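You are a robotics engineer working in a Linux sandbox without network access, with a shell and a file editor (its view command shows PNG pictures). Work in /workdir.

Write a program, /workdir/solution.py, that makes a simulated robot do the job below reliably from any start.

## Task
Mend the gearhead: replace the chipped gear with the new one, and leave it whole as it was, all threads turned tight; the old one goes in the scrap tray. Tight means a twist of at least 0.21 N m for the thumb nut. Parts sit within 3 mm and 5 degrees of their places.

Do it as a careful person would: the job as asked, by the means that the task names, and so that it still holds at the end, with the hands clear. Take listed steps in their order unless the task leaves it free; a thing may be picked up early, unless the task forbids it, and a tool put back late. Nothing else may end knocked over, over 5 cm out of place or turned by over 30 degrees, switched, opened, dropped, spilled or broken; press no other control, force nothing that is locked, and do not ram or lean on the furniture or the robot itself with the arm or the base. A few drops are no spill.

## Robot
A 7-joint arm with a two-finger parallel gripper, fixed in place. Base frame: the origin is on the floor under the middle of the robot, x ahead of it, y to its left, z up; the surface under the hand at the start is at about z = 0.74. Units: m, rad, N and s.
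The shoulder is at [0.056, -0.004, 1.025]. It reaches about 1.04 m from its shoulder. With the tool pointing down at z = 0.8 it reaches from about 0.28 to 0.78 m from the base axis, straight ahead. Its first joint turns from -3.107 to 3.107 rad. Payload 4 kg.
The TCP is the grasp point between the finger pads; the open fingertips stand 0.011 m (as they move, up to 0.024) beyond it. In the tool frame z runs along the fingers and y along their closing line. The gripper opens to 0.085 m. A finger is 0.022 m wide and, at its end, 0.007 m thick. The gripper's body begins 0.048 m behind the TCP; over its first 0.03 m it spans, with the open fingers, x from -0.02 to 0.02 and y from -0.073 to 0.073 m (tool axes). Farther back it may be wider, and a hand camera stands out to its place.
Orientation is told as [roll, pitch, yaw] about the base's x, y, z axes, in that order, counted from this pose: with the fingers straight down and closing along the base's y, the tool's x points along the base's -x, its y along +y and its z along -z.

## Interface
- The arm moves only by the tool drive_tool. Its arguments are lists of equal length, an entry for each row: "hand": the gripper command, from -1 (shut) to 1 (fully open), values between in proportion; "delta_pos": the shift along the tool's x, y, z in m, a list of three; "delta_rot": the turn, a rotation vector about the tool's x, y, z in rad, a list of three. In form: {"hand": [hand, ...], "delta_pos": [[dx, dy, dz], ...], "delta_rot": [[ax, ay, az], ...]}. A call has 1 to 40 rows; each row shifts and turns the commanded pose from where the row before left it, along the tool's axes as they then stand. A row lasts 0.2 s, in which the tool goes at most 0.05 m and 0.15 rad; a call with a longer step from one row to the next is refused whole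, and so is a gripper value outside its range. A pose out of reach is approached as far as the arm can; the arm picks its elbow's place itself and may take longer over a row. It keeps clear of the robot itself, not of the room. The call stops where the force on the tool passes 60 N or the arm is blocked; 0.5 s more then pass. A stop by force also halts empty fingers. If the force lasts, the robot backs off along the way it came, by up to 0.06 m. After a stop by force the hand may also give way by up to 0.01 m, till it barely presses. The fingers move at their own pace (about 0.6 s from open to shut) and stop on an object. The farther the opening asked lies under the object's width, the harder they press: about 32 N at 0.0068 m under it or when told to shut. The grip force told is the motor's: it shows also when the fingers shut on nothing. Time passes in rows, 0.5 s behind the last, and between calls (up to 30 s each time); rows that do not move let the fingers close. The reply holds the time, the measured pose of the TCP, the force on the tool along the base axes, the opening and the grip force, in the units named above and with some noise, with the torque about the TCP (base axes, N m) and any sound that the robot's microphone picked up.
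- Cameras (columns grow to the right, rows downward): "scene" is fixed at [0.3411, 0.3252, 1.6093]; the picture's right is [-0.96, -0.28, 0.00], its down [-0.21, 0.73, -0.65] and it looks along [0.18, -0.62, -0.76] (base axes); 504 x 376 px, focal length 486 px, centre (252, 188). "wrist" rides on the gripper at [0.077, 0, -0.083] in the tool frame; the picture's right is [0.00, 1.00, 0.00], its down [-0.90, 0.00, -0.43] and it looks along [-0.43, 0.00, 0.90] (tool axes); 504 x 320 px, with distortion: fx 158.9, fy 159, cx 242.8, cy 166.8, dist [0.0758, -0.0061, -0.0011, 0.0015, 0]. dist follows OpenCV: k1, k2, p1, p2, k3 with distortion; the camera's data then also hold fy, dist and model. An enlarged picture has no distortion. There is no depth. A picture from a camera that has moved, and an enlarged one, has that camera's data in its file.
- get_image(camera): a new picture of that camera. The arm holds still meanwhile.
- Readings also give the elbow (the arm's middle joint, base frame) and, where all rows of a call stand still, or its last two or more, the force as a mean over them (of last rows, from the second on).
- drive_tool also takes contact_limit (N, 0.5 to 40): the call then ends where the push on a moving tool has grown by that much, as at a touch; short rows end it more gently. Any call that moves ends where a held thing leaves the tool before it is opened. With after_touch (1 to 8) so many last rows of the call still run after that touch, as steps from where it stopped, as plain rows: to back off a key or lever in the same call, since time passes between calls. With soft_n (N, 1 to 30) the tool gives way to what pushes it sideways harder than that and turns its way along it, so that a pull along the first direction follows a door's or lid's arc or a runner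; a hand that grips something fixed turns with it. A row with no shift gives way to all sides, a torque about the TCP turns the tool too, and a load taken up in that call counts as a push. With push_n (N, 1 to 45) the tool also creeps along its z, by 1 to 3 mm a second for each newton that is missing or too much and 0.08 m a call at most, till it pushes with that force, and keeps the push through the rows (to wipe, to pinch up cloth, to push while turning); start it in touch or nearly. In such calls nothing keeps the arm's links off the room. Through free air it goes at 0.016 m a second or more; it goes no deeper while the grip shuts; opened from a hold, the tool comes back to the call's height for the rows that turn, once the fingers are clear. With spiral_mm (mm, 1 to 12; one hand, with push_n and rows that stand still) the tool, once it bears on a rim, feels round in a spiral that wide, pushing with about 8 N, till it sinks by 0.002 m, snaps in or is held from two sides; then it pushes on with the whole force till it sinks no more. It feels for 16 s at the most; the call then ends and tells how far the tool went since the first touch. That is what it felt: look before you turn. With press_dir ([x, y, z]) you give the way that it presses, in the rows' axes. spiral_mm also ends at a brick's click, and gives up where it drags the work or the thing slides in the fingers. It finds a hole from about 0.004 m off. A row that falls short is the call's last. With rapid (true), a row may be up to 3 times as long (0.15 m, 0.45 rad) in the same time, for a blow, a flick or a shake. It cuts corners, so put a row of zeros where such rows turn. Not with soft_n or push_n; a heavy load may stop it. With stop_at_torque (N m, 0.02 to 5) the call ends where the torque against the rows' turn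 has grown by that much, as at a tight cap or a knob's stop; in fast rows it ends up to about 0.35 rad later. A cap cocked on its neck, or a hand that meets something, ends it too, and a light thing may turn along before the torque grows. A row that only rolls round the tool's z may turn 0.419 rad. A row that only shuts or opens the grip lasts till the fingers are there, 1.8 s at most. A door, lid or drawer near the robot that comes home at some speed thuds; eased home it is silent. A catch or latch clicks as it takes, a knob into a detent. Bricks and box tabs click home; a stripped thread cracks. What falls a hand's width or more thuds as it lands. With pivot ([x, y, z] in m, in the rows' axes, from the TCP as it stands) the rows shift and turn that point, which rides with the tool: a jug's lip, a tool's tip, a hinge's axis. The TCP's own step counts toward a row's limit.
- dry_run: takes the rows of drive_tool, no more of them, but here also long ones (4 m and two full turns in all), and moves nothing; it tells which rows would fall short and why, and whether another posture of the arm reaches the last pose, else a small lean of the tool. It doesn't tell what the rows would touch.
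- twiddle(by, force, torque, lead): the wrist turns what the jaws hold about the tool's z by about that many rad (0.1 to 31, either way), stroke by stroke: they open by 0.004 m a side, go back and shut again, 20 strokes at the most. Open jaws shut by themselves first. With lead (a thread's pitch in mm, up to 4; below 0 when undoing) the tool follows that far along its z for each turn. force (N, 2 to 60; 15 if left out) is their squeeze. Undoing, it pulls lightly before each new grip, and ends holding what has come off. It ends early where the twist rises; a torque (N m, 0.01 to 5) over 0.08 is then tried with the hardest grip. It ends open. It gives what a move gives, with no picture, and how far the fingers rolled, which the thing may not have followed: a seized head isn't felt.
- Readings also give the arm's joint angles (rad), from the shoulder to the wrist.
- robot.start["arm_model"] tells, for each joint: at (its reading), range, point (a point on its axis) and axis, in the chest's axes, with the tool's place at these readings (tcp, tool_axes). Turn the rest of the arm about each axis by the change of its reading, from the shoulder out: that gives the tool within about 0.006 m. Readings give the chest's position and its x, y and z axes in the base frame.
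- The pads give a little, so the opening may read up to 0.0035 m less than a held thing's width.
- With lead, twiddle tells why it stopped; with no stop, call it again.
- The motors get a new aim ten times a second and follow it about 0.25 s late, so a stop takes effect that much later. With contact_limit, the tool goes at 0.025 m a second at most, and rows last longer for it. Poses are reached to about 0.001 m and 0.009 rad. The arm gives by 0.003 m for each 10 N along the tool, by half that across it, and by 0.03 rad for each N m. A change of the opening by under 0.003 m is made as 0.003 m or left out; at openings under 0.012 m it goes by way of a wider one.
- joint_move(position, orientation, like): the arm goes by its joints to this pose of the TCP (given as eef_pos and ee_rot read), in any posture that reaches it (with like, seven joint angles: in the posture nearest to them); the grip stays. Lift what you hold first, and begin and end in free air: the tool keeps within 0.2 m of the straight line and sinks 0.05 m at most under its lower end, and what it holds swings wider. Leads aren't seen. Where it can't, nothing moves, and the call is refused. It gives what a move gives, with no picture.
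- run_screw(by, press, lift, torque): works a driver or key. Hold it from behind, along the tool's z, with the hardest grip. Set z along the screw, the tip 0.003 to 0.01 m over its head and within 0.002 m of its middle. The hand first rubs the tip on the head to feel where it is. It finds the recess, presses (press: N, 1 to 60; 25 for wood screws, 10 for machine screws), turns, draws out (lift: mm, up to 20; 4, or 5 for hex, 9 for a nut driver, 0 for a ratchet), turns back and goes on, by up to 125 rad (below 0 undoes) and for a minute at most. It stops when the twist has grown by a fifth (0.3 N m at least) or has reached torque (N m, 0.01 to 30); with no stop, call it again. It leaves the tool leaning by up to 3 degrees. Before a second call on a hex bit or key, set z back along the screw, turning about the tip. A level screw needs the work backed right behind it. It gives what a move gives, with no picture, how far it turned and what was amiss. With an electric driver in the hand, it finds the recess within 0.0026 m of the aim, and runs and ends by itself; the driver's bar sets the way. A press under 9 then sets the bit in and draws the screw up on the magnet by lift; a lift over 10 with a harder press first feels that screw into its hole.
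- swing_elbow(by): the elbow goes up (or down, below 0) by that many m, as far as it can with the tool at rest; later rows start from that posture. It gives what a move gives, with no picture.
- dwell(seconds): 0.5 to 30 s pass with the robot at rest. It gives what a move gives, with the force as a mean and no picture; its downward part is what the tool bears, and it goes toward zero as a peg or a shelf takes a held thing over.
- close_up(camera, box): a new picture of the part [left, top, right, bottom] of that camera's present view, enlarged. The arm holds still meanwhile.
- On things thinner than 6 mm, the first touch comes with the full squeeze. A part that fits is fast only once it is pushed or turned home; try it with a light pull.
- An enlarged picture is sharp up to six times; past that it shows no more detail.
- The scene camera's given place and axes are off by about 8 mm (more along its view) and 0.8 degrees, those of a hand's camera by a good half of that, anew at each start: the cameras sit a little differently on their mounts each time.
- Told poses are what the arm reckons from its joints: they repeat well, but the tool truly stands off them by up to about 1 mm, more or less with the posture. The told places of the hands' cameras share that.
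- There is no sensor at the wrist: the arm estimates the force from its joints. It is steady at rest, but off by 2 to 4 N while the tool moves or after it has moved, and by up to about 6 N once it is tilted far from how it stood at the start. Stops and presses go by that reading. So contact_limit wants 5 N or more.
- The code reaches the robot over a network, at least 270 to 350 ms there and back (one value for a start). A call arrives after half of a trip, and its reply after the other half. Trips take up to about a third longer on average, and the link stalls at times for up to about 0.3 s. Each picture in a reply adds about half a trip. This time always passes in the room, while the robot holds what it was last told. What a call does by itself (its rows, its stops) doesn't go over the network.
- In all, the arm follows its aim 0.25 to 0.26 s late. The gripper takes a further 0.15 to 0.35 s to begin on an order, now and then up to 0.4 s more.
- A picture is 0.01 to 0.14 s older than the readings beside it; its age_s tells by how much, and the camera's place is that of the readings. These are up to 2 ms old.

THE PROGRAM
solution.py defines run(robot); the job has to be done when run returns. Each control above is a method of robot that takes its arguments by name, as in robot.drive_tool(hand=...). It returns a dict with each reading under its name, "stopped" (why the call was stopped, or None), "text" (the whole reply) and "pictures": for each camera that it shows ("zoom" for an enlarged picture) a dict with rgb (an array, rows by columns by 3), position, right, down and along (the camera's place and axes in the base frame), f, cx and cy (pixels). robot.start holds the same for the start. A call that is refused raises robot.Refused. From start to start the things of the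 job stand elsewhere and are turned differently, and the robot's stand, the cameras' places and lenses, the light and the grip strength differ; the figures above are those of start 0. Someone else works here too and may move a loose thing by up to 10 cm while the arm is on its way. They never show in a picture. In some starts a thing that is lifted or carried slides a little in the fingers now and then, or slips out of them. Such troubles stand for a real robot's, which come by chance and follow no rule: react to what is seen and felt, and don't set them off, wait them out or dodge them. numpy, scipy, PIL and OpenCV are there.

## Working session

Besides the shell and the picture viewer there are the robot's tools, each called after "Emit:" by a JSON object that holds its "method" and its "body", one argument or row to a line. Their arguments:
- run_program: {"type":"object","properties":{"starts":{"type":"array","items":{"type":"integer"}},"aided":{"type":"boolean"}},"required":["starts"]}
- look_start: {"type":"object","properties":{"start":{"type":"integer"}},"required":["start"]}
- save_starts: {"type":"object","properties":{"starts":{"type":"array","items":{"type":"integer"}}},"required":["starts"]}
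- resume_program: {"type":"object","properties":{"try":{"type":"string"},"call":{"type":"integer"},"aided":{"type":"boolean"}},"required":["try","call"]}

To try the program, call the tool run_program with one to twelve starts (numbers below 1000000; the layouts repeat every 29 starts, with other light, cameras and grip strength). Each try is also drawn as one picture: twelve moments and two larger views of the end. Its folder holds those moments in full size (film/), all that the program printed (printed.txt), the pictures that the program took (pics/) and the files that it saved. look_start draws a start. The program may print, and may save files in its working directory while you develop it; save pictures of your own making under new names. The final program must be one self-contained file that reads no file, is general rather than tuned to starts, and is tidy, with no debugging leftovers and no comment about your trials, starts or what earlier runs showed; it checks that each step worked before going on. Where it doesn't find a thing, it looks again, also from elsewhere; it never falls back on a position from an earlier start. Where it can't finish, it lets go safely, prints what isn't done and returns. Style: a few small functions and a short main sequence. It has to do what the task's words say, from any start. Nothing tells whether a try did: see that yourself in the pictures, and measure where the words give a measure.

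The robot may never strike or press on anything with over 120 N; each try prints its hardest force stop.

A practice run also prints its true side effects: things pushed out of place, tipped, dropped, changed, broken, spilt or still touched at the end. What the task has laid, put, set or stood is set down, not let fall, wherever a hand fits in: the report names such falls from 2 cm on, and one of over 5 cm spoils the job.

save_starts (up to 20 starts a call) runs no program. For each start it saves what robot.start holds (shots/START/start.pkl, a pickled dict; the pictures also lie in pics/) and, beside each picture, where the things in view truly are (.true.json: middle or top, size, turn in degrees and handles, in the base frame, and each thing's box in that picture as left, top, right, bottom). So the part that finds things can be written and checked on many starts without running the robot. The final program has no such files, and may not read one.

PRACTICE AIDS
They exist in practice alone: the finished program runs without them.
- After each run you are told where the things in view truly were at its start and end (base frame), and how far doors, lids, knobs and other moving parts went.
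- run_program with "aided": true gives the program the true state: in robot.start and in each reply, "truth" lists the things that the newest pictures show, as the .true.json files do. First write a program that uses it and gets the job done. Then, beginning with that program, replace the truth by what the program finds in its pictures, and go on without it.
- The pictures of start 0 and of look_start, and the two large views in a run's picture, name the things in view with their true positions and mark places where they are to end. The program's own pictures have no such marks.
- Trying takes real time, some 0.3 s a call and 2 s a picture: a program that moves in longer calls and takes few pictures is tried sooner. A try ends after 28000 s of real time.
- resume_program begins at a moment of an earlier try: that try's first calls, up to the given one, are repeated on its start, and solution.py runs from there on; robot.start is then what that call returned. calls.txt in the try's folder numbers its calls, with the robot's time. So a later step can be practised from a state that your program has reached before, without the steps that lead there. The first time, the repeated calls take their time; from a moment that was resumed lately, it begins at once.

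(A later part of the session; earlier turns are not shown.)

```bash
cd /workdir; sed -n '/> fit_nut/,$p' runs/010_start29/log.txt | cut -c1-210 | head -150
```

```text
> fit_nut right thumb nut t 712.5 call 329
> locate right thumb nut t 712.5 call 329
  #330 drive 5 t 715.2 [0.4086, -0.2516, 0.8138] [0.0, -0.005, 1.564] F [-2.9, 1.0, -1.6] o 0.0853 g 0.1 j7 -1.066   
> observe right thumb nut t 715.2 call 330
  #331 close_up [204, 146, 288, 199]
   FIT thumb nut 1.00 [0.4090 -0.2531 0.7402] yaw 59.6 tilt 1.7 | truth [ 0.409 -0.253] foot 0.74 yaw -50.0 tilt 0 err [ 0.  -0.1] cpu 0.1
   FIT thumb nut 1.00 [0.4088 -0.2524 0.7394] yaw 59.6 tilt 0.0 | truth [ 0.409 -0.253] foot 0.74 yaw -50.0 tilt 0 err [-0.2  0.6] cpu 0.1
< observe [0.4088 -0.2524 0.7394] yaw 59.6 tilt 0.0| truth [ 0.409 -0.253] foot 0.74 yaw -50.0 tilt 0 err [-0.2  0.6]
> pick right thumb nut t 715.2 call 331
  #332 drive 1 t 717.5 [0.4087, -0.252, 0.8176] [0.0, -0.003, 1.564] F [-0.2, -0.2, -2.8] o 0.0505 g 0.1 j7 -1.066   
  #333 drive 1 t 718.5 [0.4087, -0.252, 0.8176] [0.0, -0.003, 1.564] F [-0.3, -0.1, -2.7] o 0.0505 g 0.0 j7 -1.066   
  #334 drive 12 t 721.8 [0.4084, -0.2517, 0.7657] [0.001, -0.005, 1.564] F [-1.2, 0.9, -1.3] o 0.0505 g 0.0 j7 -1.075 {'contact_limit': 9}  
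  #335 drive 1 t 723.7 [0.4089, -0.2522, 0.766] [0.0, -0.003, 1.564] F [-1.6, 0.5, -0.2] o 0.0295 g 33.6 j7 -1.075   
> observe right thumb nut t 723.7 call 335
  #336 close_up [197, 169, 300, 235]
   FIT thumb nut 0.95 [0.4084 -0.2526 0.7399] yaw 59.5 tilt 1.7 | truth [ 0.409 -0.253] foot 0.74 yaw -50.0 tilt 1 err [-0.6  0.4] cpu 0.1
   FIT thumb nut 0.92 [0.4086 -0.2518 0.7394] yaw 59.5 tilt 0.0 | truth [ 0.409 -0.253] foot 0.74 yaw -50.0 tilt 1 err [-0.4  1.2] cpu 0.1
< observe [0.4086 -0.2518 0.7394] yaw 59.5 tilt 0.0| truth [ 0.409 -0.253] foot 0.74 yaw -50.0 tilt 1 err [-0.4  1.2]
< pick in hand [0.0003 0.0003 -0.0266] yaw -30.1 tilt 0.2 at [0.4086 -0.2518 0.7394] yaw 59.5 tilt 0.0 | truth [ 0.409 -0.253] foot 0.74 yaw -50.0 tilt 1 err [-0.4  1.2]
> insert t 723.7 call 336
> carry t 723.7 call 336
  #337 drive 3 t 726.3 [0.4087, -0.2524, 0.7923] [0.0, -0.003, 1.564] F [-0.8, -0.5, -2.4] o 0.0295 g 33.8 j7 -1.063 {'contact_limit': 20}  
  #338 drive 11 t 729.4 [0.5291, -0.2569, 0.8599] [0.003, -0.005, 1.564] F [-1.1, 1.4, -2.0] o 0.0295 g 34.0 j7 -1.15   
< carry [0.5294 -0.2556 0.8174] yaw 59.9 tilt 0.0
  #339 drive 1 t 730.4 [0.5299, -0.2563, 0.8613] [0.0, -0.004, 1.573] F [-1.0, -0.5, -3.2] o 0.0295 g 33.3 j7 -1.145   
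> check_grip t 730.4 call 339
  #340 close_up [200, 172, 297, 234]
< check_grip in hand [0.0000 0.0006 -0.0266] yaw -30.1 tilt 0.2 at [0.5293 -0.2562 0.8347] yaw 60.1 tilt 0.1 | truth [ 0.53  -0.258] foot 0.835 yaw -50.0 tilt 1 err [-0.7  1.8]
  #341 drive 1 t 732.0 [0.5296, -0.2564, 0.8609] [0.0, -0.004, 1.573] F [-0.6, -0.2, -2.9] o 0.0295 g 33.6 j7 -1.145   
> lower t 732.0 call 341
  #342 drive 13 t 735.0 [0.5298, -0.2551, 0.8439] [0.0, -0.004, 1.573] F [-2.0, 0.1, -1.4] o 0.0295 g 34.0 j7 -1.147 {'contact_limit': 7} stopped in row 11: the force on the tool changed by as much as was asked
< lower True over -0.0001
> release t 735.0 call 342
  #343 drive 1 t 736.4 [0.5304, -0.2561, 0.844] [0.0, -0.004, 1.573] F [-3.2, -0.6, 0.4] o 0.0505 g 0.0 j7 -1.147   
> screw_down right thumb nut t 736.4 call 343
> take_nut right thumb nut t 736.4 call 343
  #344 drive 1 t 737.9 [0.5303, -0.256, 0.8438] [0.0, -0.004, 1.573] F [-3.0, -0.5, 0.3] o 0.0425 g 0.1 j7 -1.147   
  #345 drive 11 t 741.5 [0.5299, -0.2564, 0.8439] [0.004, 0.002, -1.468] F [-0.5, -0.8, -2.4] o 0.0425 g 0.0 j7 1.494   
  #346 drive 1 t 742.5 [0.5292, -0.2565, 0.8439] [0.002, 0.002, -1.471] F [-1.6, 0.4, -1.7] o 0.0425 g 0.1 j7 1.489   
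  #347 drive 1 t 744.4 [0.5297, -0.2564, 0.8443] [0.003, 0.0, -1.464] F [-0.4, 0.2, -1.9] o 0.0291 g 33.8 j7 1.497   
  #348 drive 1 t 745.5 [0.5297, -0.2564, 0.8443] [0.002, 0.0, -1.464] F [-2.1, 0.7, 0.6] o 0.0291 g 34.3 j7 1.497   
  #349 drive 15 t 750.6 [0.53, -0.2564, 0.8433] [-0.002, -0.002, 0.616] F [-1.2, -0.2, 1.5] o 0.0291 g 33.7 j7 -1.435 {'stop_at_torque': 0.35}  
> comes_off t 750.6 call 349
  #350 drive 7 t 752.4 [0.53, -0.2564, 0.8433] [-0.002, 0.0, 0.618] F [-1.6, -0.7, -1.2] o 0.0291 g 33.6 j7 -1.436 {'contact_limit': 7} stopped in row 5: the force on the tool changed by as much as was asked; t
  #351 drive 1 t 753.5 [0.53, -0.2564, 0.8433] [-0.002, 0.0, 0.618] F [-1.3, -0.9, -1.3] o 0.0291 g 33.6 j7 -1.435   
< comes_off False
> take_nut right thumb nut t 753.5 call 351
  #352 drive 1 t 754.7 [0.5301, -0.2564, 0.8434] [-0.002, 0.0, 0.62] F [-0.8, 0.2, -1.3] o 0.0425 g 0.2 j7 -1.435   
  #353 drive 12 t 758.3 [0.5294, -0.2566, 0.8431] [0.007, -0.002, -2.126] F [-0.6, -1.5, -2.2] o 0.0425 g 0.1 j7 0.897   
  #354 drive 1 t 759.3 [0.529, -0.2559, 0.8432] [-0.002, 0.002, -2.131] F [0.0, 0.0, -0.8] o 0.0425 g 0.1 j7 0.902   
  #355 drive 1 t 761.3 [0.5297, -0.2565, 0.8434] [0.0, 0.002, -2.131] F [1.2, -1.7, -1.4] o 0.0304 g 34.1 j7 0.902   
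  #356 drive 1 t 762.3 [0.5297, -0.2565, 0.8434] [0.0, 0.002, -2.131] F [-0.2, -1.9, 1.8] o 0.0304 g 33.4 j7 0.902   
  #357 drive 15 t 766.5 [0.53, -0.2565, 0.8424] [-0.002, -0.005, -0.049] F [2.6, -3.7, 0.5] o 0.0304 g 33.7 j7 -2.061 {'stop_at_torque': 0.35}  
> take_nut right thumb nut t 766.5 call 357
  #358 drive 1 t 767.9 [0.5285, -0.2561, 0.841] [0.0, 0.002, -0.046] F [-1.3, -0.2, 0.5] o 0.0418 g 0.0 j7 -2.063   
  #359 drive 14 t 772.2 [0.5285, -0.256, 0.8413] [0.0, -0.002, -2.164] F [-1.2, 0.0, -1.7] o 0.0418 g 0.2 j7 0.85   
  #360 drive 1 t 773.2 [0.5285, -0.2556, 0.8413] [-0.002, -0.002, -2.168] F [-0.7, -0.5, -1.2] o 0.0418 g 0.2 j7 0.848   
  #361 drive 1 t 774.9 [0.5294, -0.2564, 0.8419] [0.002, -0.002, -2.168] F [1.1, -2.3, -0.8] o 0.0304 g 34.0 j7 0.848   
  #362 drive 1 t 775.9 [0.5295, -0.2564, 0.8419] [0.002, -0.002, -2.168] F [0.0, -3.0, 1.2] o 0.0304 g 33.3 j7 0.848   
  #363 drive 15 t 781.7 [0.5299, -0.2561, 0.8407] [-0.005, -0.002, 0.82] F [0.0, -1.2, -0.7] o 0.0304 g 33.7 j7 -1.494 {'stop_at_torque': 0.35} stopped in row 13: the torque grew by the amount asked; the comman
> take_nut right thumb nut t 781.7 call 363
  #364 drive 1 t 783.2 [0.5299, -0.256, 0.8406] [-0.004, -0.001, 0.822] F [-1.5, 0.3, -1.8] o 0.0418 g 0.1 j7 -1.494   
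  #365 drive 12 t 787.0 [0.5302, -0.2564, 0.8409] [0.009, -0.002, -1.86] F [-0.2, 1.1, -2.5] o 0.0418 g 0.1 j7 1.176   
  #366 drive 1 t 788.1 [0.5296, -0.2552, 0.8421] [0.002, 0.004, -1.864] F [-0.4, 0.2, -0.4] o 0.0418 g 0.1 j7 1.182   
  #367 drive 1 t 789.5 [0.5299, -0.2553, 0.842] [0.002, 0.004, -1.864] F [1.0, -0.9, -0.8] o 0.0291 g 33.3 j7 1.182   
  #368 drive 1 t 790.5 [0.5299, -0.2553, 0.842] [0.002, 0.004, -1.862] F [1.2, 0.4, 2.4] o 0.0291 g 33.4 j7 1.183   
  #369 drive 15 t 794.7 [0.529, -0.2565, 0.8409] [-0.005, -0.002, 0.213] F [0.5, -1.9, 1.1] o 0.0291 g 33.6 j7 -1.742 {'stop_at_torque': 0.35}  
> take_nut right thumb nut t 794.7 call 369
  #370 drive 1 t 796.1 [0.529, -0.2554, 0.8402] [-0.002, -0.002, 0.22] F [-2.5, -0.8, -1.7] o 0.0418 g 0.2 j7 -1.735   
  #371 drive 13 t 800.7 [0.5289, -0.2551, 0.8392] [0.0, -0.002, -2.229] F [-1.3, -0.5, -1.1] o 0.0418 g 0.1 j7 0.775   
  #372 drive 1 t 802.4 [0.5293, -0.2555, 0.8401] [-0.002, -0.002, -2.231] F [-1.3, 0.8, -1.0] o 0.0418 g 0.2 j7 0.778   
  #373 drive 1 t 804.4 [0.5297, -0.256, 0.8401] [0.002, 0.0, -2.231] F [1.3, -2.6, -1.3] o 0.0295 g 34.2 j7 0.777   
  #374 drive 1 t 805.4 [0.5297, -0.256, 0.8401] [0.002, 0.0, -2.231] F [1.8, -2.5, -0.1] o 0.0295 g 33.5 j7 0.777   
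  #375 drive 15 t 809.5 [0.5296, -0.2561, 0.8392] [-0.004, -0.003, -0.15] F [0.8, -1.2, 0.4] o 0.0291 g 33.6 j7 -2.14 {'stop_at_torque': 0.35}  
> take_nut right thumb nut t 809.5 call 375
  #376 drive 1 t 811.0 [0.529, -0.2557, 0.8387] [-0.005, -0.002, -0.143] F [-0.7, -0.3, -2.5] o 0.0425 g 0.0 j7 -2.133   
  #377 drive 15 t 815.3 [0.5295, -0.2558, 0.8387] [0.005, -0.005, -2.187] F [-1.8, 0.5, -1.6] o 0.0425 g 0.1 j7 0.986   
  #378 drive 1 t 816.3 [0.5294, -0.2559, 0.8385] [0.003, -0.005, -2.192] F [-1.1, -0.7, -1.6] o 0.0425 g 0.0 j7 0.984   
  #379 drive 1 t 818.2 [0.5297, -0.2564, 0.839] [0.003, -0.005, -2.192] F [0.1, -2.6, -1.4] o 0.0301 g 34.5 j7 0.984   
  #380 drive 1 t 819.2 [0.5297, -0.2563, 0.839] [0.003, -0.005, -2.192] F [-0.5, -3.3, 0.4] o 0.0301 g 33.2 j7 0.984   
  #381 drive 15 t 823.6 [0.5299, -0.2564, 0.8383] [-0.003, -0.004, -0.113] F [0.4, -2.1, 2.0] o 0.0295 g 33.9 j7 -2.079 {'stop_at_torque': 0.35}  
> take_nut right thumb nut t 823.6 call 381
  #382 drive 1 t 824.9 [0.5286, -0.2558, 0.8372] [-0.004, -0.004, -0.104] F [-2.1, -1.0, -0.2] o 0.0415 g 0.0 j7 -2.07   
  #383 drive 14 t 829.1 [0.5288, -0.2565, 0.8374] [-0.002, -0.004, -2.215] F [-2.4, -0.1, -2.5] o 0.0415 g 0.1 j7 0.843   
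  #384 drive 1 t 830.1 [0.5284, -0.2557, 0.838] [0.0, -0.003, -2.21] F [-0.7, -1.1, -1.8] o 0.0415 g 0.0 j7 0.846   
  #385 drive 1 t 831.6 [0.5295, -0.2565, 0.8383] [0.003, -0.004, -2.212] F [0.9, -1.2, -2.8] o 0.0304 g 33.4 j7 0.846   
  #386 drive 1 t 832.6 [0.5295, -0.2565, 0.8383] [0.003, -0.004, -2.212] F [0.4, -1.7, -0.5] o 0.0304 g 33.8 j7 0.846   
  #387 drive 15 t 837.2 [0.5301, -0.2564, 0.8375] [0.0, -0.004, -0.133] F [-0.2, -1.9, 0.4] o 0.0304 g 33.9 j7 -2.126 {'stop_at_torque': 0.35}  
> take_nut right thumb nut t 837.2 call 387
  #388 drive 1 t 838.6 [0.5287, -0.2555, 0.8364] [0.0, -0.002, -0.126] F [-0.8, 0.3, -1.6] o 0.0425 g 0.0 j7 -2.117   
  #389 drive 15 t 843.1 [0.5286, -0.2559, 0.8368] [-0.002, -0.004, -2.19] F [-2.9, 0.4, -1.2] o 0.0425 g 0.1 j7 0.944   
  #390 drive 1 t 844.1 [0.5291, -0.2553, 0.8372] [0.0, 0.001, -2.185] F [-1.2, 0.6, -2.1] o 0.0425 g 0.1 j7 0.951   
  #391 drive 1 t 846.0 [0.5299, -0.2563, 0.8372] [0.003, 0.002, -2.187] F [1.2, -1.3, -1.3] o 0.0301 g 33.7 j7 0.951   
  #392 twidd 0 t 892.0 [0.53, -0.256, 0.8352] [0.0, -0.016, 1.574] F [-1.2, -1.1, -0.8] o 0.0453 g 0.0 j7 -0.955 {'by': 20, 'force': 30, 'lead': 1.25, 'torque': 0.35} the twist at the wrist rose to the torque a
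  #393 twidd 0 t 905.2 [0.5302, -0.2558, 0.8352] [0.003, -0.016, 1.162] F [-1.7, 0.0, -0.7] o 0.0453 g 0.0 j7 -1.29 {'by': 20, 'force': 30, 'lead': 1.25, 'torque': 0.35} the twist at the wrist rose to the torqu
  #394 drive 1 t 906.4 [0.5302, -0.2559, 0.8352] [0.003, -0.016, 1.162] F [-1.7, 0.1, -0.5] o 0.0499 g 0.0 j7 -1.29   
> locate right thumb nut t 906.4 call 394
  #395 drive 4 t 908.1 [0.5299, -0.256, 0.8699] [0.002, -0.016, 1.16] F [-1.0, -0.2, -1.1] o 0.0853 g 0.0 j7 -1.3   
  #396 drive 4 t 909.8 [0.5295, -0.256, 0.8861] [0.004, 0.0, 1.571] F [-0.7, -2.0, -2.0] o 0.0853 g 0.1 j7 -0.969   
> observe right thumb nut t 909.8 call 396
  #397 close_up [204, 146, 288, 199]
   FIT thumb nut 1.00 [0.5294 -0.2561 0.8108] yaw -90.1 tilt 1.6 | truth [ 0.53  -0.256] foot 0.811 yaw -78.0 tilt 0 err [-0.6 -0.1] cpu 0.1
   FIT thumb nut 0.98 [0.5294 -0.2555 0.8104] yaw -90.1 tilt 0.0 | truth [ 0.53  -0.256] foot 0.811 yaw -78.0 tilt 0 err [-0.6  0.5] cpu 0.1
< observe [0.5294 -0.2555 0.8104] yaw -90.1 tilt 0.0| truth [ 0.53  -0.256] foot 0.811 yaw -78.0 tilt 0 err [-0.6  0.5]
> fit_nut left thumb nut t 909.8 call 397
> locate left thumb nut t 909.8 call 397
  #398 drive 6 t 912.5 [0.4091, -0.1018, 0.8151] [0.004, 0.0, 1.567] F [-0.1, -0.7, -2.0] o 0.0853 g 0.0 j7 -1.134   
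> observe left thumb nut t 912.5 call 398
  #399 close_up [203, 144, 287, 197]
   FIT thumb nut 1.00 [0.4086 -0.1040 0.7403] yaw 29.6 tilt 2.0 | truth [ 0.409 -0.104] foot 0.74 yaw -91.0 tilt 0 err [-0.4  0. ] cpu 0.1
   FIT thumb nut 1.00 [0.4088 -0.1031 0.7394] yaw 29.6 tilt 0.0 | truth [ 0.409 -0.104] foot 0.74 yaw -91.0 tilt 0 err [-0.2  0.9] cpu 0.1
< observe [0.4088 -0.1031 0.7394] yaw 29.6 tilt 0.0| truth [ 0.409 -0.104] foot 0.74 yaw -91.0 tilt 0 err [-0.2  0.9]
> pick left thumb nut t 912.5 call 399
  #400 drive 1 t 914.9 [0.4093, -0.1029, 0.8182] [0.0, -0.003, 1.562] F [-2.1, 0.8, -0.2] o 0.0499 g 0.0 j7 -1.131   
  #401 drive 1 t 915.9 [0.4092, -0.1028, 0.8181] [0.0, -0.003, 1.562] F [-1.9, 0.6, -0.2] o 0.0499 g 0.1 j7 -1.131   
  #402 drive 12 t 919.1 [0.4092, -0.1028, 0.7661] [0.002, -0.003, 1.562] F [-2.1, -1.1, 0.1] o 0.0499 g 0.1 j7 -1.091 {'contact_limit': 9}  
  #403 drive 1 t 921.0 [0.4094, -0.1027, 0.7665] [0.0, -0.003, 1.562] F [-2.0, -1.1, -0.2] o 0.0291 g 33.7 j7 -1.091   
> observe left thumb nut t 921.0 call 403
  #404 close_up [194, 167, 298, 233]
   FIT thumb nut 0.95 [0.4091 -0.1036 0.7405] yaw 29.6 tilt 1.9 | truth [ 0.409 -0.104] foot 0.74 yaw -91.0 tilt 1 err [0.1 0.4] cpu 0.1
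   FIT thumb nut 0.93 [0.4088 -0.1024 0.7394] yaw 29.6 tilt 0.0 | truth [ 0.409 -0.104] foot 0.74 yaw -91.0 tilt 1 err [-0.2  1.6] cpu 0.1
< observe [0.4088 -0.1024 0.7394] yaw 29.6 tilt 0.0| truth [ 0.409 -0.104] foot 0.74 yaw -91.0 tilt 1 err [-0.2  1.6]
< pick in hand [0.0002 0.0006 -0.0271] yaw -59.9 tilt 0.2 at [0.4088 -0.1024 0.7394] yaw 29.6 tilt 0.0 | truth [ 0.409 -0.104] foot 0.74 yaw -91.0 tilt 1 err [-0.2  1.6]
> insert t 921.0 call 404
> carry t 921.0 call 404
  #405 drive 3 t 923.7 [0.4089, -0.1033, 0.7927] [0.0, -0.003, 1.562] F [-0.8, -1.8, -2.7] o 0.0291 g 33.9 j7 -1.105 {'contact_limit': 20}  
  #406 drive 11 t 926.8 [0.5298, -0.1041, 0.8615] [0.002, -0.003, 1.569] F [-0.7, -1.2, -1.8] o 0.0291 g 33.8 j7 -1.232   
< carry [0.5293 -0.1037 0.8174] yaw 29.9 tilt 0.0
  #407 drive 1 t 927.8 [0.5297, -0.1042, 0.8619] [0.0, -0.003, 1.569] F [-0.8, -0.9, -1.7] o 0.0291 g 34.1 j7 -1.232   
> check_grip t 927.8 call 407
  #408 close_up [198, 171, 295, 232]
< check_grip in hand [0.0005 0.0005 -0.0271] yaw -59.9 tilt 0.2 at [0.5292 -0.1037 0.8348] yaw 30.0 tilt 0.0 | truth [ 0.53  -0.105] foot 0.835 yaw -90.0 tilt 1 err [-0.8  1.3]
  #409 drive 1 t 929.5 [0.5297, -0.1042, 0.8618] [0.0, -0.003, 1.569] F [-1.0, -1.1, -1.6] o 0.0291 g 34.1 j7 -1.232   
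> lower t 929.5 call 409
  #410 drive 13 t 932.9 [0.53, -0.103, 0.8442] [0.002, -0.003, 1.571] F [-1.6, 2.3, -1.0] o 0.0291 g 34.0 j7 -1.227 {'contact_limit': 7} stopped in row 13: the force on the tool changed by as much as was asked;
< lower True over -0.0003
> release t 932.9 call 410
  #411 drive 1 t 934.4 [0.5296, -0.1046, 0.8442] [0.002, -0.003, 1.571] F [-0.8, -0.7, -1.8] o 0.0505 g 0.1 j7 -1.223   
> screw_down left thumb nut t 934.4 call 411
> take_nut left thumb nut t 934.4 call 411
  #412 drive 1 t 935.8 [0.5296, -0.1045, 0.8443] [0.002, -0.003, 1.571] F [-0.9, -0.8, -1.7] o 0.0425 g 0.0 j7 -1.223   
  #413 drive 12 t 939.7 [0.5303, -0.1041, 0.8443] [0.002, 0.0, -1.39] F [0.4, 1.1, -0.9] o 0.0425 g 0.1 j7 1.398   
  #414 drive 1 t 940.7 [0.5292, -0.1048, 0.844] [0.004, 0.0, -1.391] F [-1.7, 0.3, -0.3] o 0.0425 g 0.0 j7 1.398   
  #415 drive 1 t 942.3 [0.53, -0.1048, 0.8438] [0.005, 0.0, -1.393] F [-0.6, -1.7, -0.6] o 0.0304 g 33.9 j7 1.396   
  #416 drive 1 t 943.4 [0.53, -0.1048, 0.8438] [0.005, 0.0, -1.391] F [-0.4, -0.9, 3.2] o 0.0304 g 33.3 j7 1.398   
  #417 drive 15 t 949.7 [0.5301, -0.104, 0.8426] [-0.003, -0.005, 0.691] F [-1.0, 2.6, 0.3] o 0.0301 g 34.1 j7 -1.524 {'stop_at_torque': 0.35}  
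> comes_off t 949.7 call 417
  #418 drive 7 t 951.6 [0.5301, -0.104, 0.8426] [-0.003, -0.004, 0.689] F [-0.8, 2.2, -1.1] o 0.0301 g 33.4 j7 -1.527 {'contact_limit': 7} stopped in row 5: the force on the tool changed by as much as was asked
  #419 drive 1 t 952.6 [0.5301, -0.104, 0.8426] [-0.005, -0.005, 0.695] F [-0.6, 1.2, -0.7] o 0.0301 g 33.3 j7 -1.522   
< comes_off False
```

View /workdir/runs/010_start31/film.png

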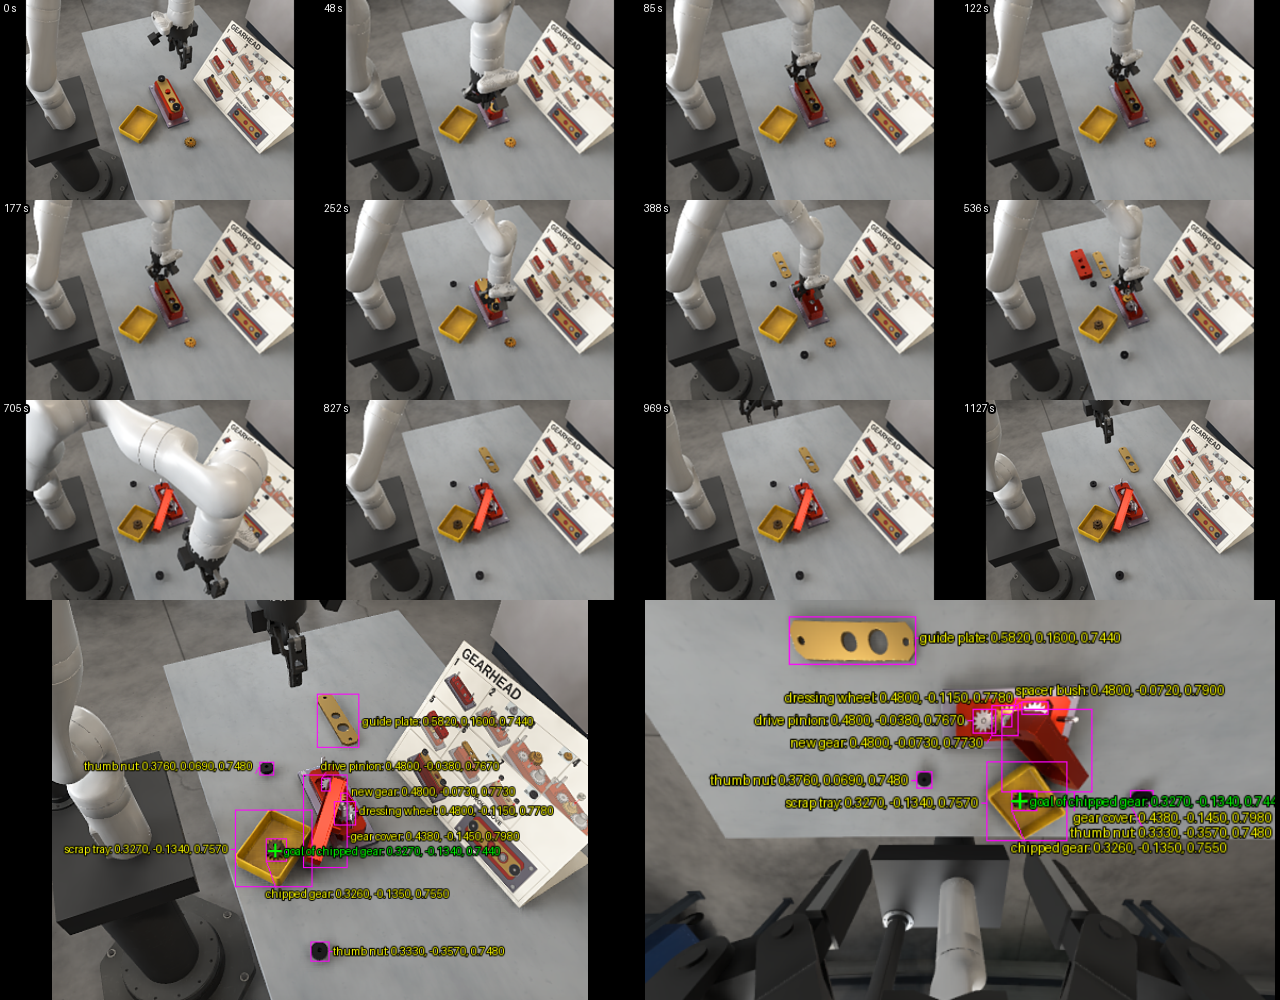

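```bash
cd /workdir; for r in 29 31; do echo == $r; grep -n -B9 -A3 "left the tool" runs/010_start$r/log.txt | cut -c1-260; done
```

```text
== 29
633-> observe guide plate t 643.0 call 291
634-  #292 close_up [47, 32, 449, 287]
635-   FIT guide plate 0.95 [0.4236 0.0294 0.7409] yaw -89.9 tilt 0.5 | truth [0.424 0.029] foot 0.74 yaw -90.0 tilt 0 err [-0.4  0.4] cpu 0.2
636-   FIT guide plate 0.68 [0.4236 0.0299 0.7394] yaw -89.9 tilt 0.0 | truth [0.424 0.029] foot 0.74 yaw -90.0 tilt 0 err [-0.4  0.9] cpu 0.1
637-< observe [0.4236 0.0299 0.7394] yaw -89.9 tilt 0.0| truth [0.424 0.029] foot 0.74 yaw -90.0 tilt 0 err [-0.4  0.9]
638-< pick in hand [0.0009 0.0005 -0.0247] yaw 179.9 tilt 0.1 at [0.4236 0.0299 0.7394] yaw -89.9 tilt 0.0 | truth [0.424 0.029] foot 0.74 yaw -90.0 tilt 0 err [-0.4  0.9]
639-> insert t 643.0 call 292
640-> carry t 643.0 call 292
641-  #293 drive 3 t 645.8 [0.4241, 0.0294, 0.7908] [0.0, 0.002, 1.572] F [-0.1, -0.9, -0.7] o 0.0418 g 33.3 j7 -1.778 {'contact_limit': 20}  
642:  #294 drive 19 t 647.5 [0.4313, -0.0453, 0.793] [0.0, -0.003, 1.574] F [-0.4, -0.9, -0.3] o 0.0307 g 1.7 j7 -1.607  stopped in row 5: the held thing left the tool; the commanded pose is now the measured one 
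643-< carry TROUBLE it slipped out of the fingers
644-< insert TROUBLE it slipped out of the fingers
645-> let_go t 647.5 call 294
== 31
386-> observe spacer bush t 417.2 call 190
387-  #191 close_up [198, 171, 287, 227]
388-   FIT spacer bush 0.98 [0.4804 -0.0728 0.7836] yaw -90.1 tilt 0.9 | truth [ 0.48  -0.073] foot 0.784 yaw -90.0 tilt 0 err [0.4 0.2] cpu 0.1
389-   FIT spacer bush 0.98 [0.4804 -0.0726 0.7832] yaw -90.1 tilt 0.0 | truth [ 0.48  -0.073] foot 0.784 yaw -90.0 tilt 0 err [0.4 0.4] cpu 0.1
390-< observe [0.4804 -0.0726 0.7832] yaw -90.1 tilt 0.0| truth [ 0.48  -0.073] foot 0.784 yaw -90.0 tilt 0 err [0.4 0.4]
391-< pick in hand [0.0008 -0.0007 -0.0262] yaw -179.8 tilt 0.2 at [0.4804 -0.0726 0.7832] yaw -90.1 tilt 0.0 | truth [ 0.48  -0.073] foot 0.784 yaw -90.0 tilt 0 err [0.4 0.4]
392-> set_down t 417.2 call 191
393-> carry t 417.2 call 191
394-  #192 drive 3 t 419.7 [0.4796, -0.0737, 0.8353] [0.003, 0.0, 1.566] F [0.7, -1.3, -0.9] o 0.0175 g 32.9 j7 -1.185 {'contact_limit': 20}  
395:  #193 drive 17 t 423.9 [0.5796, -0.0661, 0.8177] [0.003, -0.002, 0.286] F [0.2, -0.3, -0.9] o 0.0 g 26.4 j7 -2.307  stopped in row 17: the held thing left the tool; the commanded pose is now the measured one 
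396-< carry TROUBLE it slipped out of the fingers
397-< set_down TROUBLE it slipped out of the fingers
398-> let_go t 423.9 call 193
--
593-  #265 drive 1 t 557.8 [0.3597, 0.203, 0.7658] [0.002, -0.002, 1.576] F [1.1, -3.3, 0.7] o 0.062 g 32.6 j7 -1.749   
594-> observe gear cover t 557.8 call 265
595-  #266 close_up [0, 0, 493, 313]
596-   FIT gear cover 0.82 [0.3606 0.2035 0.7397] yaw -89.9 tilt 0.5 | truth [0.36  0.204] foot 0.74 yaw -90.0 tilt 0 err [ 0.6 -0.5] cpu 0.2
597-   FIT gear cover 0.70 [0.3605 0.2035 0.7392] yaw -89.9 tilt 0.0 | truth [0.36  0.204] foot 0.74 yaw -90.0 tilt 0 err [ 0.5 -0.5] cpu 0.1
598-< observe [0.3605 0.2035 0.7392] yaw -89.9 tilt 0.0| truth [0.36  0.204] foot 0.74 yaw -90.0 tilt 0 err [ 0.5 -0.5]
599-< pick in hand [0.0004 -0.0008 -0.0266] yaw 179.8 tilt 0.2 at [0.3605 0.2035 0.7392] yaw -89.9 tilt 0.0 | truth [0.36  0.204] foot 0.74 yaw -90.0 tilt 0 err [ 0.5 -0.5]
600-> insert t 557.8 call 266
601-> carry t 557.8 call 266
602:  #267 drive 3 t 560.3 [0.36, 0.2029, 0.7921] [-0.002, -0.003, 1.576] F [0.3, -1.8, -1.1] o 0.0304 g 3.1 j7 -1.782 {'contact_limit': 20} stopped in row 3: the held thing left the tool; the commanded pose is now the measured one 
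603-< carry TROUBLE it slipped out of the fingers
604-< insert TROUBLE it slipped out of the fingers
605-> let_go t 560.3 call 267
--
618-  #272 drive 39 t 580.9 [0.3538, -0.4559, 0.7933] [0.003, -0.004, 1.566] F [-0.4, -1.5, 0.0] o 0.0191 g 33.2 j7 -0.323   
619-< carry [0.3596 -0.4560 0.7392] yaw -90.1 tilt 0.0
620-> lower t 580.9 call 272
621-  #273 drive 18 t 582.3 [0.3543, -0.4549, 0.7933] [0.005, -0.004, 1.567] F [0.0, -0.9, -2.0] o 0.0191 g 33.3 j7 -0.325 {'contact_limit': 7} stopped in row 3: the force on the tool changed by as much as was asked; the commanded pose now lies on the row's li
622-< lower False over 0.0272
623-> lower t 582.3 call 273
624-  #274 drive 18 t 583.8 [0.3544, -0.4553, 0.7933] [0.003, -0.002, 1.567] F [0.4, -1.3, -3.2] o 0.0191 g 33.2 j7 -0.325 {'contact_limit': 7} stopped in row 3: the force on the tool changed by as much as was asked; the commanded pose now lies on the row's li
625-< lower False over 0.0275
626-> carry t 583.8 call 274
627:  #275 drive 40 t 589.7 [0.4706, -0.0833, 0.8643] [0.009, 0.009, 1.573] F [-0.8, -1.8, -0.7] o 0.0 g 24.9 j7 -1.115  stopped in row 24: the held thing left the tool; the commanded pose is now the measured one 
628-< carry TROUBLE it slipped out of the fingers
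629-< set_down TROUBLE it slipped out of the fingers
630-  #276 drive 1 t 591.1 [0.4704, -0.0838, 0.8641] [0.009, 0.007, 1.573] F [-0.4, -1.6, -0.7] o 0.0119 g 0.0 j7 -1.112   
```

```bash
cd /workdir; for r in 29 34 41; do echo == $r; grep -E "^> (set_aside|scrap|fit_part|fit_nut|work_in|let_go)|^< (lower|check_grip|pick|comes_off True)|TROUBLE|twidd" runs/010_start$r/log.txt | cut -c1-330 | sed -e 's/\[0.[0-9]*, .*F .*the twist/twist/' ; done
```

```text
== 29
> set_aside left thumb nut t 73.8 call 34
< comes_off True
< lower True over -0.0008
> set_aside right thumb nut t 235.3 call 101
< comes_off True
< lower True over -0.0002
> set_aside guide plate t 395.3 call 168
< pick in hand [0.0008 0.0007 -0.0238] yaw 179.7 tilt 0.3 at [0.5292 -0.1789 0.8014] yaw -90.1 tilt 0.0 | truth [ 0.53 -0.18] foot 0.802 yaw -90.0 tilt 0 err [-0.8  1.1]
< lower True over 0.0004
> set_aside gear cover t 423.0 call 183
< pick in hand [0.0005 -0.0001 -0.0266] yaw -179.9 tilt 0.1 at [0.5294 -0.1796 0.7734] yaw -90.1 tilt 0.0 | truth [ 0.53 -0.18] foot 0.774 yaw -90.0 tilt 0 err [-0.6  0.4]
< lower True over -0.0004
> set_aside spacer bush t 455.3 call 198
< pick in hand [0.0006 0.0007 -0.0266] yaw -180.0 tilt 0.1 at [0.5288 -0.1712 0.7834] yaw -90.1 tilt 0.0 | truth [ 0.529 -0.173] foot 0.784 yaw -90.0 tilt 0 err [-0.2  1.8]
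< lower True over -0.0004
> scrap chipped gear scrap tray t 483.0 call 213
< pick in hand [0.0006 0.0004 -0.0374] yaw -179.6 tilt 0.0 at [0.5295 -0.1715 0.7614] yaw -89.9 tilt 0.0 | truth [ 0.529 -0.173] foot 0.762 yaw -90.0 tilt 0 err [0.5 1.5]
< lower True over -0.0017
> fit_part new gear t 533.7 call 235
< pick in hand [0.0002 0.0003 -0.0381] yaw -179.9 tilt 0.1 at [0.4083 -0.4692 0.7394] yaw -86.3 tilt 0.0 | truth [ 0.409 -0.471] foot 0.74 yaw 71.0 tilt 0 err [-0.7  1.8]
< check_grip in hand [0.0006 0.0005 -0.0381] yaw -179.9 tilt 0.1 at [0.5299 -0.1715 0.8094] yaw -90.4 tilt 0.1 | truth [ 0.53  -0.173] foot 0.81 yaw 67.0 tilt 0 err [-0.1  1.5]
< lower True over -0.0006
> fit_part spacer bush t 566.6 call 251
< pick in hand [0.0017 0.0006 -0.0265] yaw -179.9 tilt 0.3 at [0.4237 -0.1647 0.7394] yaw -90.0 tilt 0.0 | truth [ 0.424 -0.166] foot 0.74 yaw -90.0 tilt 0 err [-0.3  1.3]
< check_grip in hand [0.0014 0.0006 -0.0265] yaw -179.9 tilt 0.3 at [0.5295 -0.1720 0.8090] yaw -90.0 tilt 0.0 | truth [ 0.53  -0.174] foot 0.81 yaw -90.0 tilt 0 err [-0.5  2. ]
< lower True over -0.0002
> fit_part gear cover t 594.2 call 268
< pick in hand [-0.0002 0.0001 -0.0264] yaw 180.0 tilt 0.2 at [0.5145 0.0758 0.7394] yaw -90.1 tilt 0.0 | truth [0.515 0.075] foot 0.74 yaw -90.0 tilt 0 err [-0.5  0.8]
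< check_grip in hand [-0.0001 0.0004 -0.0264] yaw 180.0 tilt 0.2 at [0.5286 -0.1796 0.8342] yaw -90.5 tilt 0.1 | truth [ 0.529 -0.18 ] foot 0.835 yaw -90.0 tilt 0 err [-0.4  0.4]
< lower False over 0.0264
> work_in t 622.5 call 280
< lower True over -0.0005
> fit_part guide plate t 632.5 call 286
< pick in hand [0.0009 0.0005 -0.0247] yaw 179.9 tilt 0.1 at [0.4236 0.0299 0.7394] yaw -89.9 tilt 0.0 | truth [0.424 0.029] foot 0.74 yaw -90.0 tilt 0 err [-0.4  0.9]
< carry TROUBLE it slipped out of the fingers
< insert TROUBLE it slipped out of the fingers
> let_go t 647.5 call 294
< lower False over 0.0085
< lower False over 0.0085
< lower True over -0.0004
< pick in hand [0.0001 0.0005 -0.0243] yaw 179.9 tilt 0.3 at [0.4266 0.0020 0.7394] yaw -89.8 tilt 0.0 | truth [0.427 0.001] foot 0.74 yaw -90.0 tilt 0 err [-0.4  1. ]
< check_grip in hand [-0.0007 0.0003 -0.0264] yaw 179.8 tilt 1.1 at [0.5301 -0.1798 0.8327] yaw -89.9 tilt 1.0 | truth [ 0.531 -0.18 ] foot 0.831 yaw -90.0 tilt 0 err [-0.9  0.2]
< lower True over 0.0008
> fit_nut right thumb nut t 712.5 call 329
< pick in hand [0.0003 0.0003 -0.0266] yaw -30.1 tilt 0.2 at [0.4086 -0.2518 0.7394] yaw 59.5 tilt 0.0 | truth [ 0.409 -0.253] foot 0.74 yaw -50.0 tilt 1 err [-0.4  1.2]
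< check_grip in hand [0.0000 0.0006 -0.0266] yaw -30.1 tilt 0.2 at [0.5293 -0.2562 0.8347] yaw 60.1 tilt 0.1 | truth [ 0.53  -0.258] foot 0.835 yaw -50.0 tilt 1 err [-0.7  1.8]
< lower True over -0.0001
  #392 twidd 0 t 892.0 twist at the wrist rose to the torque asked for ['fingers rolled: 9.599', 'strokes: 5']
  #393 twidd 0 t 905.2 twist at the wrist rose to the torque asked for ['fingers rolled: 0.384', 'strokes: 2']
> fit_nut left thumb nut t 909.8 call 397
< pick in hand [0.0002 0.0006 -0.0271] yaw -59.9 tilt 0.2 at [0.4088 -0.1024 0.7394] yaw 29.6 tilt 0.0 | truth [ 0.409 -0.104] foot 0.74 yaw -91.0 tilt 1 err [-0.2  1.6]
< check_grip in hand [0.0005 0.0005 -0.0271] yaw -59.9 tilt 0.2 at [0.5292 -0.1037 0.8348] yaw 30.0 tilt 0.0 | truth [ 0.53  -0.105] foot 0.835 yaw -90.0 tilt 1 err [-0.8  1.3]
< lower True over -0.0003
  #454 twidd 0 t 1094.8 twist at the wrist rose to the torque asked for ['fingers rolled: 13.02', 'strokes: 6']
  #455 twidd 0 t 1106.8 twist at the wrist rose to the torque asked for ['fingers rolled: 0.017', 'strokes: 2']
== 34
> set_aside left thumb nut t 74.5 call 36
< comes_off True
< lower True over -0.0006
> set_aside right thumb nut t 222.4 call 96
< comes_off True
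< lower True over -0.0000
> set_aside guide plate t 392.5 call 164
< pick in hand [0.0003 -0.0005 -0.0237] yaw -180.0 tilt 0.1 at [0.3547 -0.5385 0.8012] yaw -135.2 tilt 0.0 | truth [ 0.354 -0.538] foot 0.802 yaw -135.0 tilt 0 err [ 0.7 -0.5]
< lower True over 0.0004
> set_aside gear cover t 420.9 call 180
< pick in hand [0.0005 -0.0005 -0.0268] yaw -179.9 tilt 0.2 at [0.3544 -0.5388 0.7732] yaw -135.1 tilt 0.0 | truth [ 0.354 -0.538] foot 0.774 yaw -135.0 tilt 0 err [ 0.4 -0.8]
< lower True over -0.0004
> set_aside spacer bush t 452.1 call 195
< pick in hand [0.0003 -0.0007 -0.0265] yaw -179.9 tilt 0.2 at [0.3600 -0.5333 0.7832] yaw -135.2 tilt 0.0 | truth [ 0.359 -0.532] foot 0.784 yaw -135.0 tilt 0 err [ 1.  -1.3]
< lower True over -0.0002
> scrap chipped gear scrap tray t 478.8 call 210
< pick in hand [0.0003 -0.0004 -0.0373] yaw -180.0 tilt 0.0 at [0.3598 -0.5330 0.7612] yaw -135.0 tilt 0.0 | truth [ 0.358 -0.532] foot 0.762 yaw -135.0 tilt 0 err [ 1.8 -1. ]
< lower True over -0.0012
> fit_part new gear t 522.1 call 231
< pick in hand [0.0008 -0.0004 -0.0383] yaw 165.0 tilt 0.2 at [0.0922 -0.6696 0.7392] yaw -145.4 tilt 0.0 | truth [ 0.092 -0.669] foot 0.74 yaw 35.0 tilt 0 err [ 0.2 -0.6]
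< check_grip in hand [0.0012 -0.0007 -0.0383] yaw 164.8 tilt 0.2 at [0.3597 -0.5331 0.8099] yaw -157.8 tilt 0.3 | truth [ 0.359 -0.532] foot 0.811 yaw 22.0 tilt 0 err [ 0.7 -1.1]
< lower True over -0.0005
> fit_part spacer bush t 555.9 call 247
< pick in hand [0.0002 -0.0008 -0.0267] yaw 179.9 tilt 0.2 at [0.2914 -0.4532 0.7392] yaw -135.1 tilt 0.0 | truth [ 0.29  -0.453] foot 0.74 yaw -135.0 tilt 0 err [ 1.4 -0.2]
< check_grip in hand [-0.0001 -0.0006 -0.0267] yaw 179.9 tilt 0.2 at [0.3593 -0.5327 0.8097] yaw -135.1 tilt 0.0 | truth [ 0.358 -0.532] foot 0.811 yaw -135.0 tilt 0 err [ 1.3 -0.7]
< lower True over 0.0001
> fit_part gear cover t 585.2 call 264
< pick in hand [0.0001 -0.0005 -0.0264] yaw 179.9 tilt 0.0 at [0.4193 -0.3061 0.7392] yaw -135.3 tilt 0.0 | truth [ 0.419 -0.305] foot 0.74 yaw -135.0 tilt 0 err [ 0.3 -1.1]
< check_grip in hand [-0.0002 -0.0007 -0.0264] yaw 179.9 tilt 0.0 at [0.3541 -0.5386 0.8344] yaw -135.3 tilt 0.2 | truth [ 0.354 -0.537] foot 0.835 yaw -135.0 tilt 0 err [ 0.1 -1.6]
< lower False over 0.0225
> work_in t 613.1 call 276
< lower True over -0.0014
> fit_part guide plate t 624.9 call 282
< pick in hand [-0.0004 -0.0005 -0.0235] yaw 179.9 tilt 0.1 at [0.1858 -0.4537 0.7392] yaw -135.2 tilt 0.0 | truth [ 0.185 -0.453] foot 0.74 yaw -135.0 tilt 0 err [ 0.8 -0.7]
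< check_grip in hand [-0.0001 -0.0004 -0.0235] yaw 179.9 tilt 0.1 at [0.3545 -0.5378 0.8347] yaw -135.5 tilt 0.2 | truth [ 0.353 -0.538] foot 0.835 yaw -135.0 tilt 0 err [1.5 0.2]
< lower True over -0.0005
> fit_nut right thumb nut t 655.1 call 298
< pick in hand [0.0009 -0.0008 -0.0269] yaw -29.8 tilt 0.1 at [0.2290 -0.5194 0.7392] yaw 14.9 tilt 0.0 | truth [ 0.228 -0.519] foot 0.74 yaw -107.0 tilt 0 err [ 1.  -0.4]
< check_grip in hand [0.0009 -0.0005 -0.0269] yaw -29.8 tilt 0.1 at [0.3004 -0.5917 0.8346] yaw 15.0 tilt 0.0 | truth [ 0.3   -0.591] foot 0.835 yaw -107.0 tilt 0 err [ 0.4 -0.7]
< lower True over -0.0000
  #360 twidd 0 t 843.1 twist at the wrist rose to the torque asked for ['fingers rolled: 8.535', 'strokes: 5']
  #361 twidd 0 t 855.4 twist at the wrist rose to the torque asked for ['fingers rolled: 0.035', 'strokes: 2']
> fit_nut left thumb nut t 861.3 call 365
< pick in hand [0.0008 -0.0007 -0.0265] yaw -44.9 tilt 0.1 at [0.3346 -0.4121 0.7392] yaw -0.3 tilt 0.0 | truth [ 0.333 -0.412] foot 0.74 yaw 10.0 tilt 0 err [ 1.6 -0.1]
< check_grip in hand [0.0007 -0.0004 -0.0265] yaw -44.9 tilt 0.1 at [0.4065 -0.4840 0.8347] yaw -0.3 tilt 0.1 | truth [ 0.405 -0.484] foot 0.835 yaw 10.0 tilt 0 err [ 1.5 -0. ]
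< lower True over 0.0000
  #427 twidd 0 t 1047.3 twist at the wrist rose to the torque asked for ['fingers rolled: 9.442', 'strokes: 5']
  #428 twidd 0 t 1059.6 twist at the wrist rose to the torque asked for ['fingers rolled: 0.017', 'strokes: 2']
== 41
> set_aside left thumb nut t 65.3 call 31
< comes_off True
< lower True over -0.0002
> set_aside right thumb nut t 215.9 call 91
< comes_off True
< lower True over 0.0001
> set_aside guide plate t 372.0 call 151
< pick in hand [0.0002 0.0010 -0.0237] yaw -179.9 tilt 0.2 at [0.3531 -0.6071 0.8013] yaw -134.8 tilt 0.0 | truth [ 0.353 -0.608] foot 0.802 yaw -135.0 tilt 0 err [0.1 0.9]
< lower True over 0.0001
> set_aside gear cover t 399.5 call 166
< pick in hand [0.0005 0.0007 -0.0268] yaw 179.9 tilt 0.1 at [0.3535 -0.6067 0.7733] yaw -135.0 tilt 0.0 | truth [ 0.353 -0.608] foot 0.774 yaw -135.0 tilt 0 err [0.5 1.3]
< lower True over -0.0003
> set_aside spacer bush t 430.6 call 181
< pick in hand [0.0007 0.0008 -0.0263] yaw -179.9 tilt 0.1 at [0.3592 -0.6010 0.7833] yaw -134.9 tilt 0.0 | truth [ 0.359 -0.602] foot 0.784 yaw -135.0 tilt 0 err [0.2 1. ]
< lower True over -0.0003
> scrap chipped gear scrap tray t 456.2 call 196
< pick in hand [0.0003 0.0011 -0.0377] yaw 180.0 tilt 0.3 at [0.3590 -0.6011 0.7613] yaw -135.1 tilt 0.0 | truth [ 0.358 -0.602] foot 0.762 yaw -135.0 tilt 0 err [1.  0.9]
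< lower True over -0.0019
> fit_part new gear t 507.0 call 224
< pick in hand [-0.0004 0.0007 -0.0370] yaw -180.0 tilt 0.5 at [0.2396 -0.5734 0.7393] yaw -129.2 tilt 0.0 | truth [ 0.239 -0.575] foot 0.74 yaw -152.0 tilt 0 err [0.6 1.6]
< check_grip in hand [-0.0003 0.0006 -0.0370] yaw -180.0 tilt 0.5 at [0.3595 -0.6020 0.8090] yaw -135.2 tilt 0.2 | truth [ 0.359 -0.603] foot 0.81 yaw -158.0 tilt 0 err [0.5 1. ]
< lower True over -0.0002
> fit_part spacer bush t 537.1 call 240
< pick in hand [0.0010 0.0010 -0.0260] yaw 179.7 tilt 0.2 at [0.2892 -0.5217 0.7393] yaw -134.9 tilt 0.0 | truth [ 0.289 -0.523] foot 0.74 yaw -135.0 tilt 0 err [0.2 1.3]
< check_grip in hand [0.0010 0.0009 -0.0260] yaw 179.7 tilt 0.2 at [0.3588 -0.6021 0.8092] yaw -134.9 tilt 0.0 | truth [ 0.358 -0.604] foot 0.81 yaw -135.0 tilt 0 err [0.8 1.9]
< lower True over 0.0001
> fit_part gear cover t 564.5 call 257
< pick in hand [0.0003 0.0010 -0.0273] yaw -179.8 tilt 0.2 at [0.5132 -0.4278 0.7393] yaw -135.3 tilt 0.0 | truth [ 0.513 -0.429] foot 0.74 yaw -135.0 tilt 0 err [0.2 1.2]
< check_grip in hand [-0.0000 0.0011 -0.0273] yaw -179.7 tilt 0.2 at [0.3531 -0.6080 0.8342] yaw -135.1 tilt 0.1 | truth [ 0.353 -0.609] foot 0.835 yaw -135.0 tilt 0 err [0.1 1. ]
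< lower False over 0.0273
> work_in t 591.5 call 269
< lower False over 0.0026
> work_in t 597.8 call 271
< lower True over -0.0016
> fit_part guide plate t 609.5 call 277
< pick in hand [-0.0002 0.0011 -0.0239] yaw 179.7 tilt 0.2 at [0.4281 -0.3836 0.7393] yaw -135.2 tilt 0.0 | truth [ 0.428 -0.385] foot 0.74 yaw -135.0 tilt 0 err [0.1 1.4]
< check_grip in hand [0.0003 0.0009 -0.0239] yaw 179.7 tilt 0.2 at [0.3549 -0.6068 0.8338] yaw -135.3 tilt 0.1 | truth [ 0.355 -0.608] foot 0.834 yaw -135.0 tilt 0 err [-0.1  1.2]
< lower True over -0.0005
> fit_nut right thumb nut t 639.5 call 293
< pick in hand [-0.0002 0.0009 -0.0262] yaw -14.9 tilt 0.1 at [0.1840 -0.6250 0.7393] yaw 30.0 tilt 0.0 | truth [ 0.184 -0.626] foot 0.74 yaw 37.0 tilt 0 err [0. 1.]
< check_grip in hand [0.0000 0.0010 -0.0262] yaw -15.0 tilt 0.1 at [0.2996 -0.6612 0.8339] yaw 30.0 tilt 1.3 | truth [ 0.299 -0.663] foot 0.834 yaw 37.0 tilt 1 err [0.6 1.8]
< lower True over -0.0005
  #350 twidd 0 t 842.8 twist at the wrist rose to the torque asked for ['fingers rolled: 14.888', 'strokes: 7']
  #351 twidd 0 t 855.1 twist at the wrist rose to the torque asked for ['fingers rolled: 0.017', 'strokes: 2']
> fit_nut left thumb nut t 861.0 call 355
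< pick in hand [0.0003 0.0011 -0.0270] yaw -45.4 tilt 0.2 at [0.3323 -0.4774 0.7393] yaw -0.1 tilt 0.0 | truth [ 0.332 -0.479] foot 0.74 yaw 1.0 tilt 1 err [0.3 1.6]
< check_grip in hand [0.0002 0.0007 -0.0270] yaw -45.4 tilt 0.2 at [0.4069 -0.5544 0.8346] yaw -0.1 tilt 0.0 | truth [ 0.406 -0.556] foot 0.835 yaw 1.0 tilt 1 err [0.9 1.6]
< lower True over -0.0001
  #418 twidd 0 t 1054.0 twist at the wrist rose to the torque asked for ['fingers rolled: 13.561', 'strokes: 6']
  #419 twidd 0 t 1067.0 twist at the wrist rose to the torque asked for ['fingers rolled: 0.017', 'strokes: 2']
```

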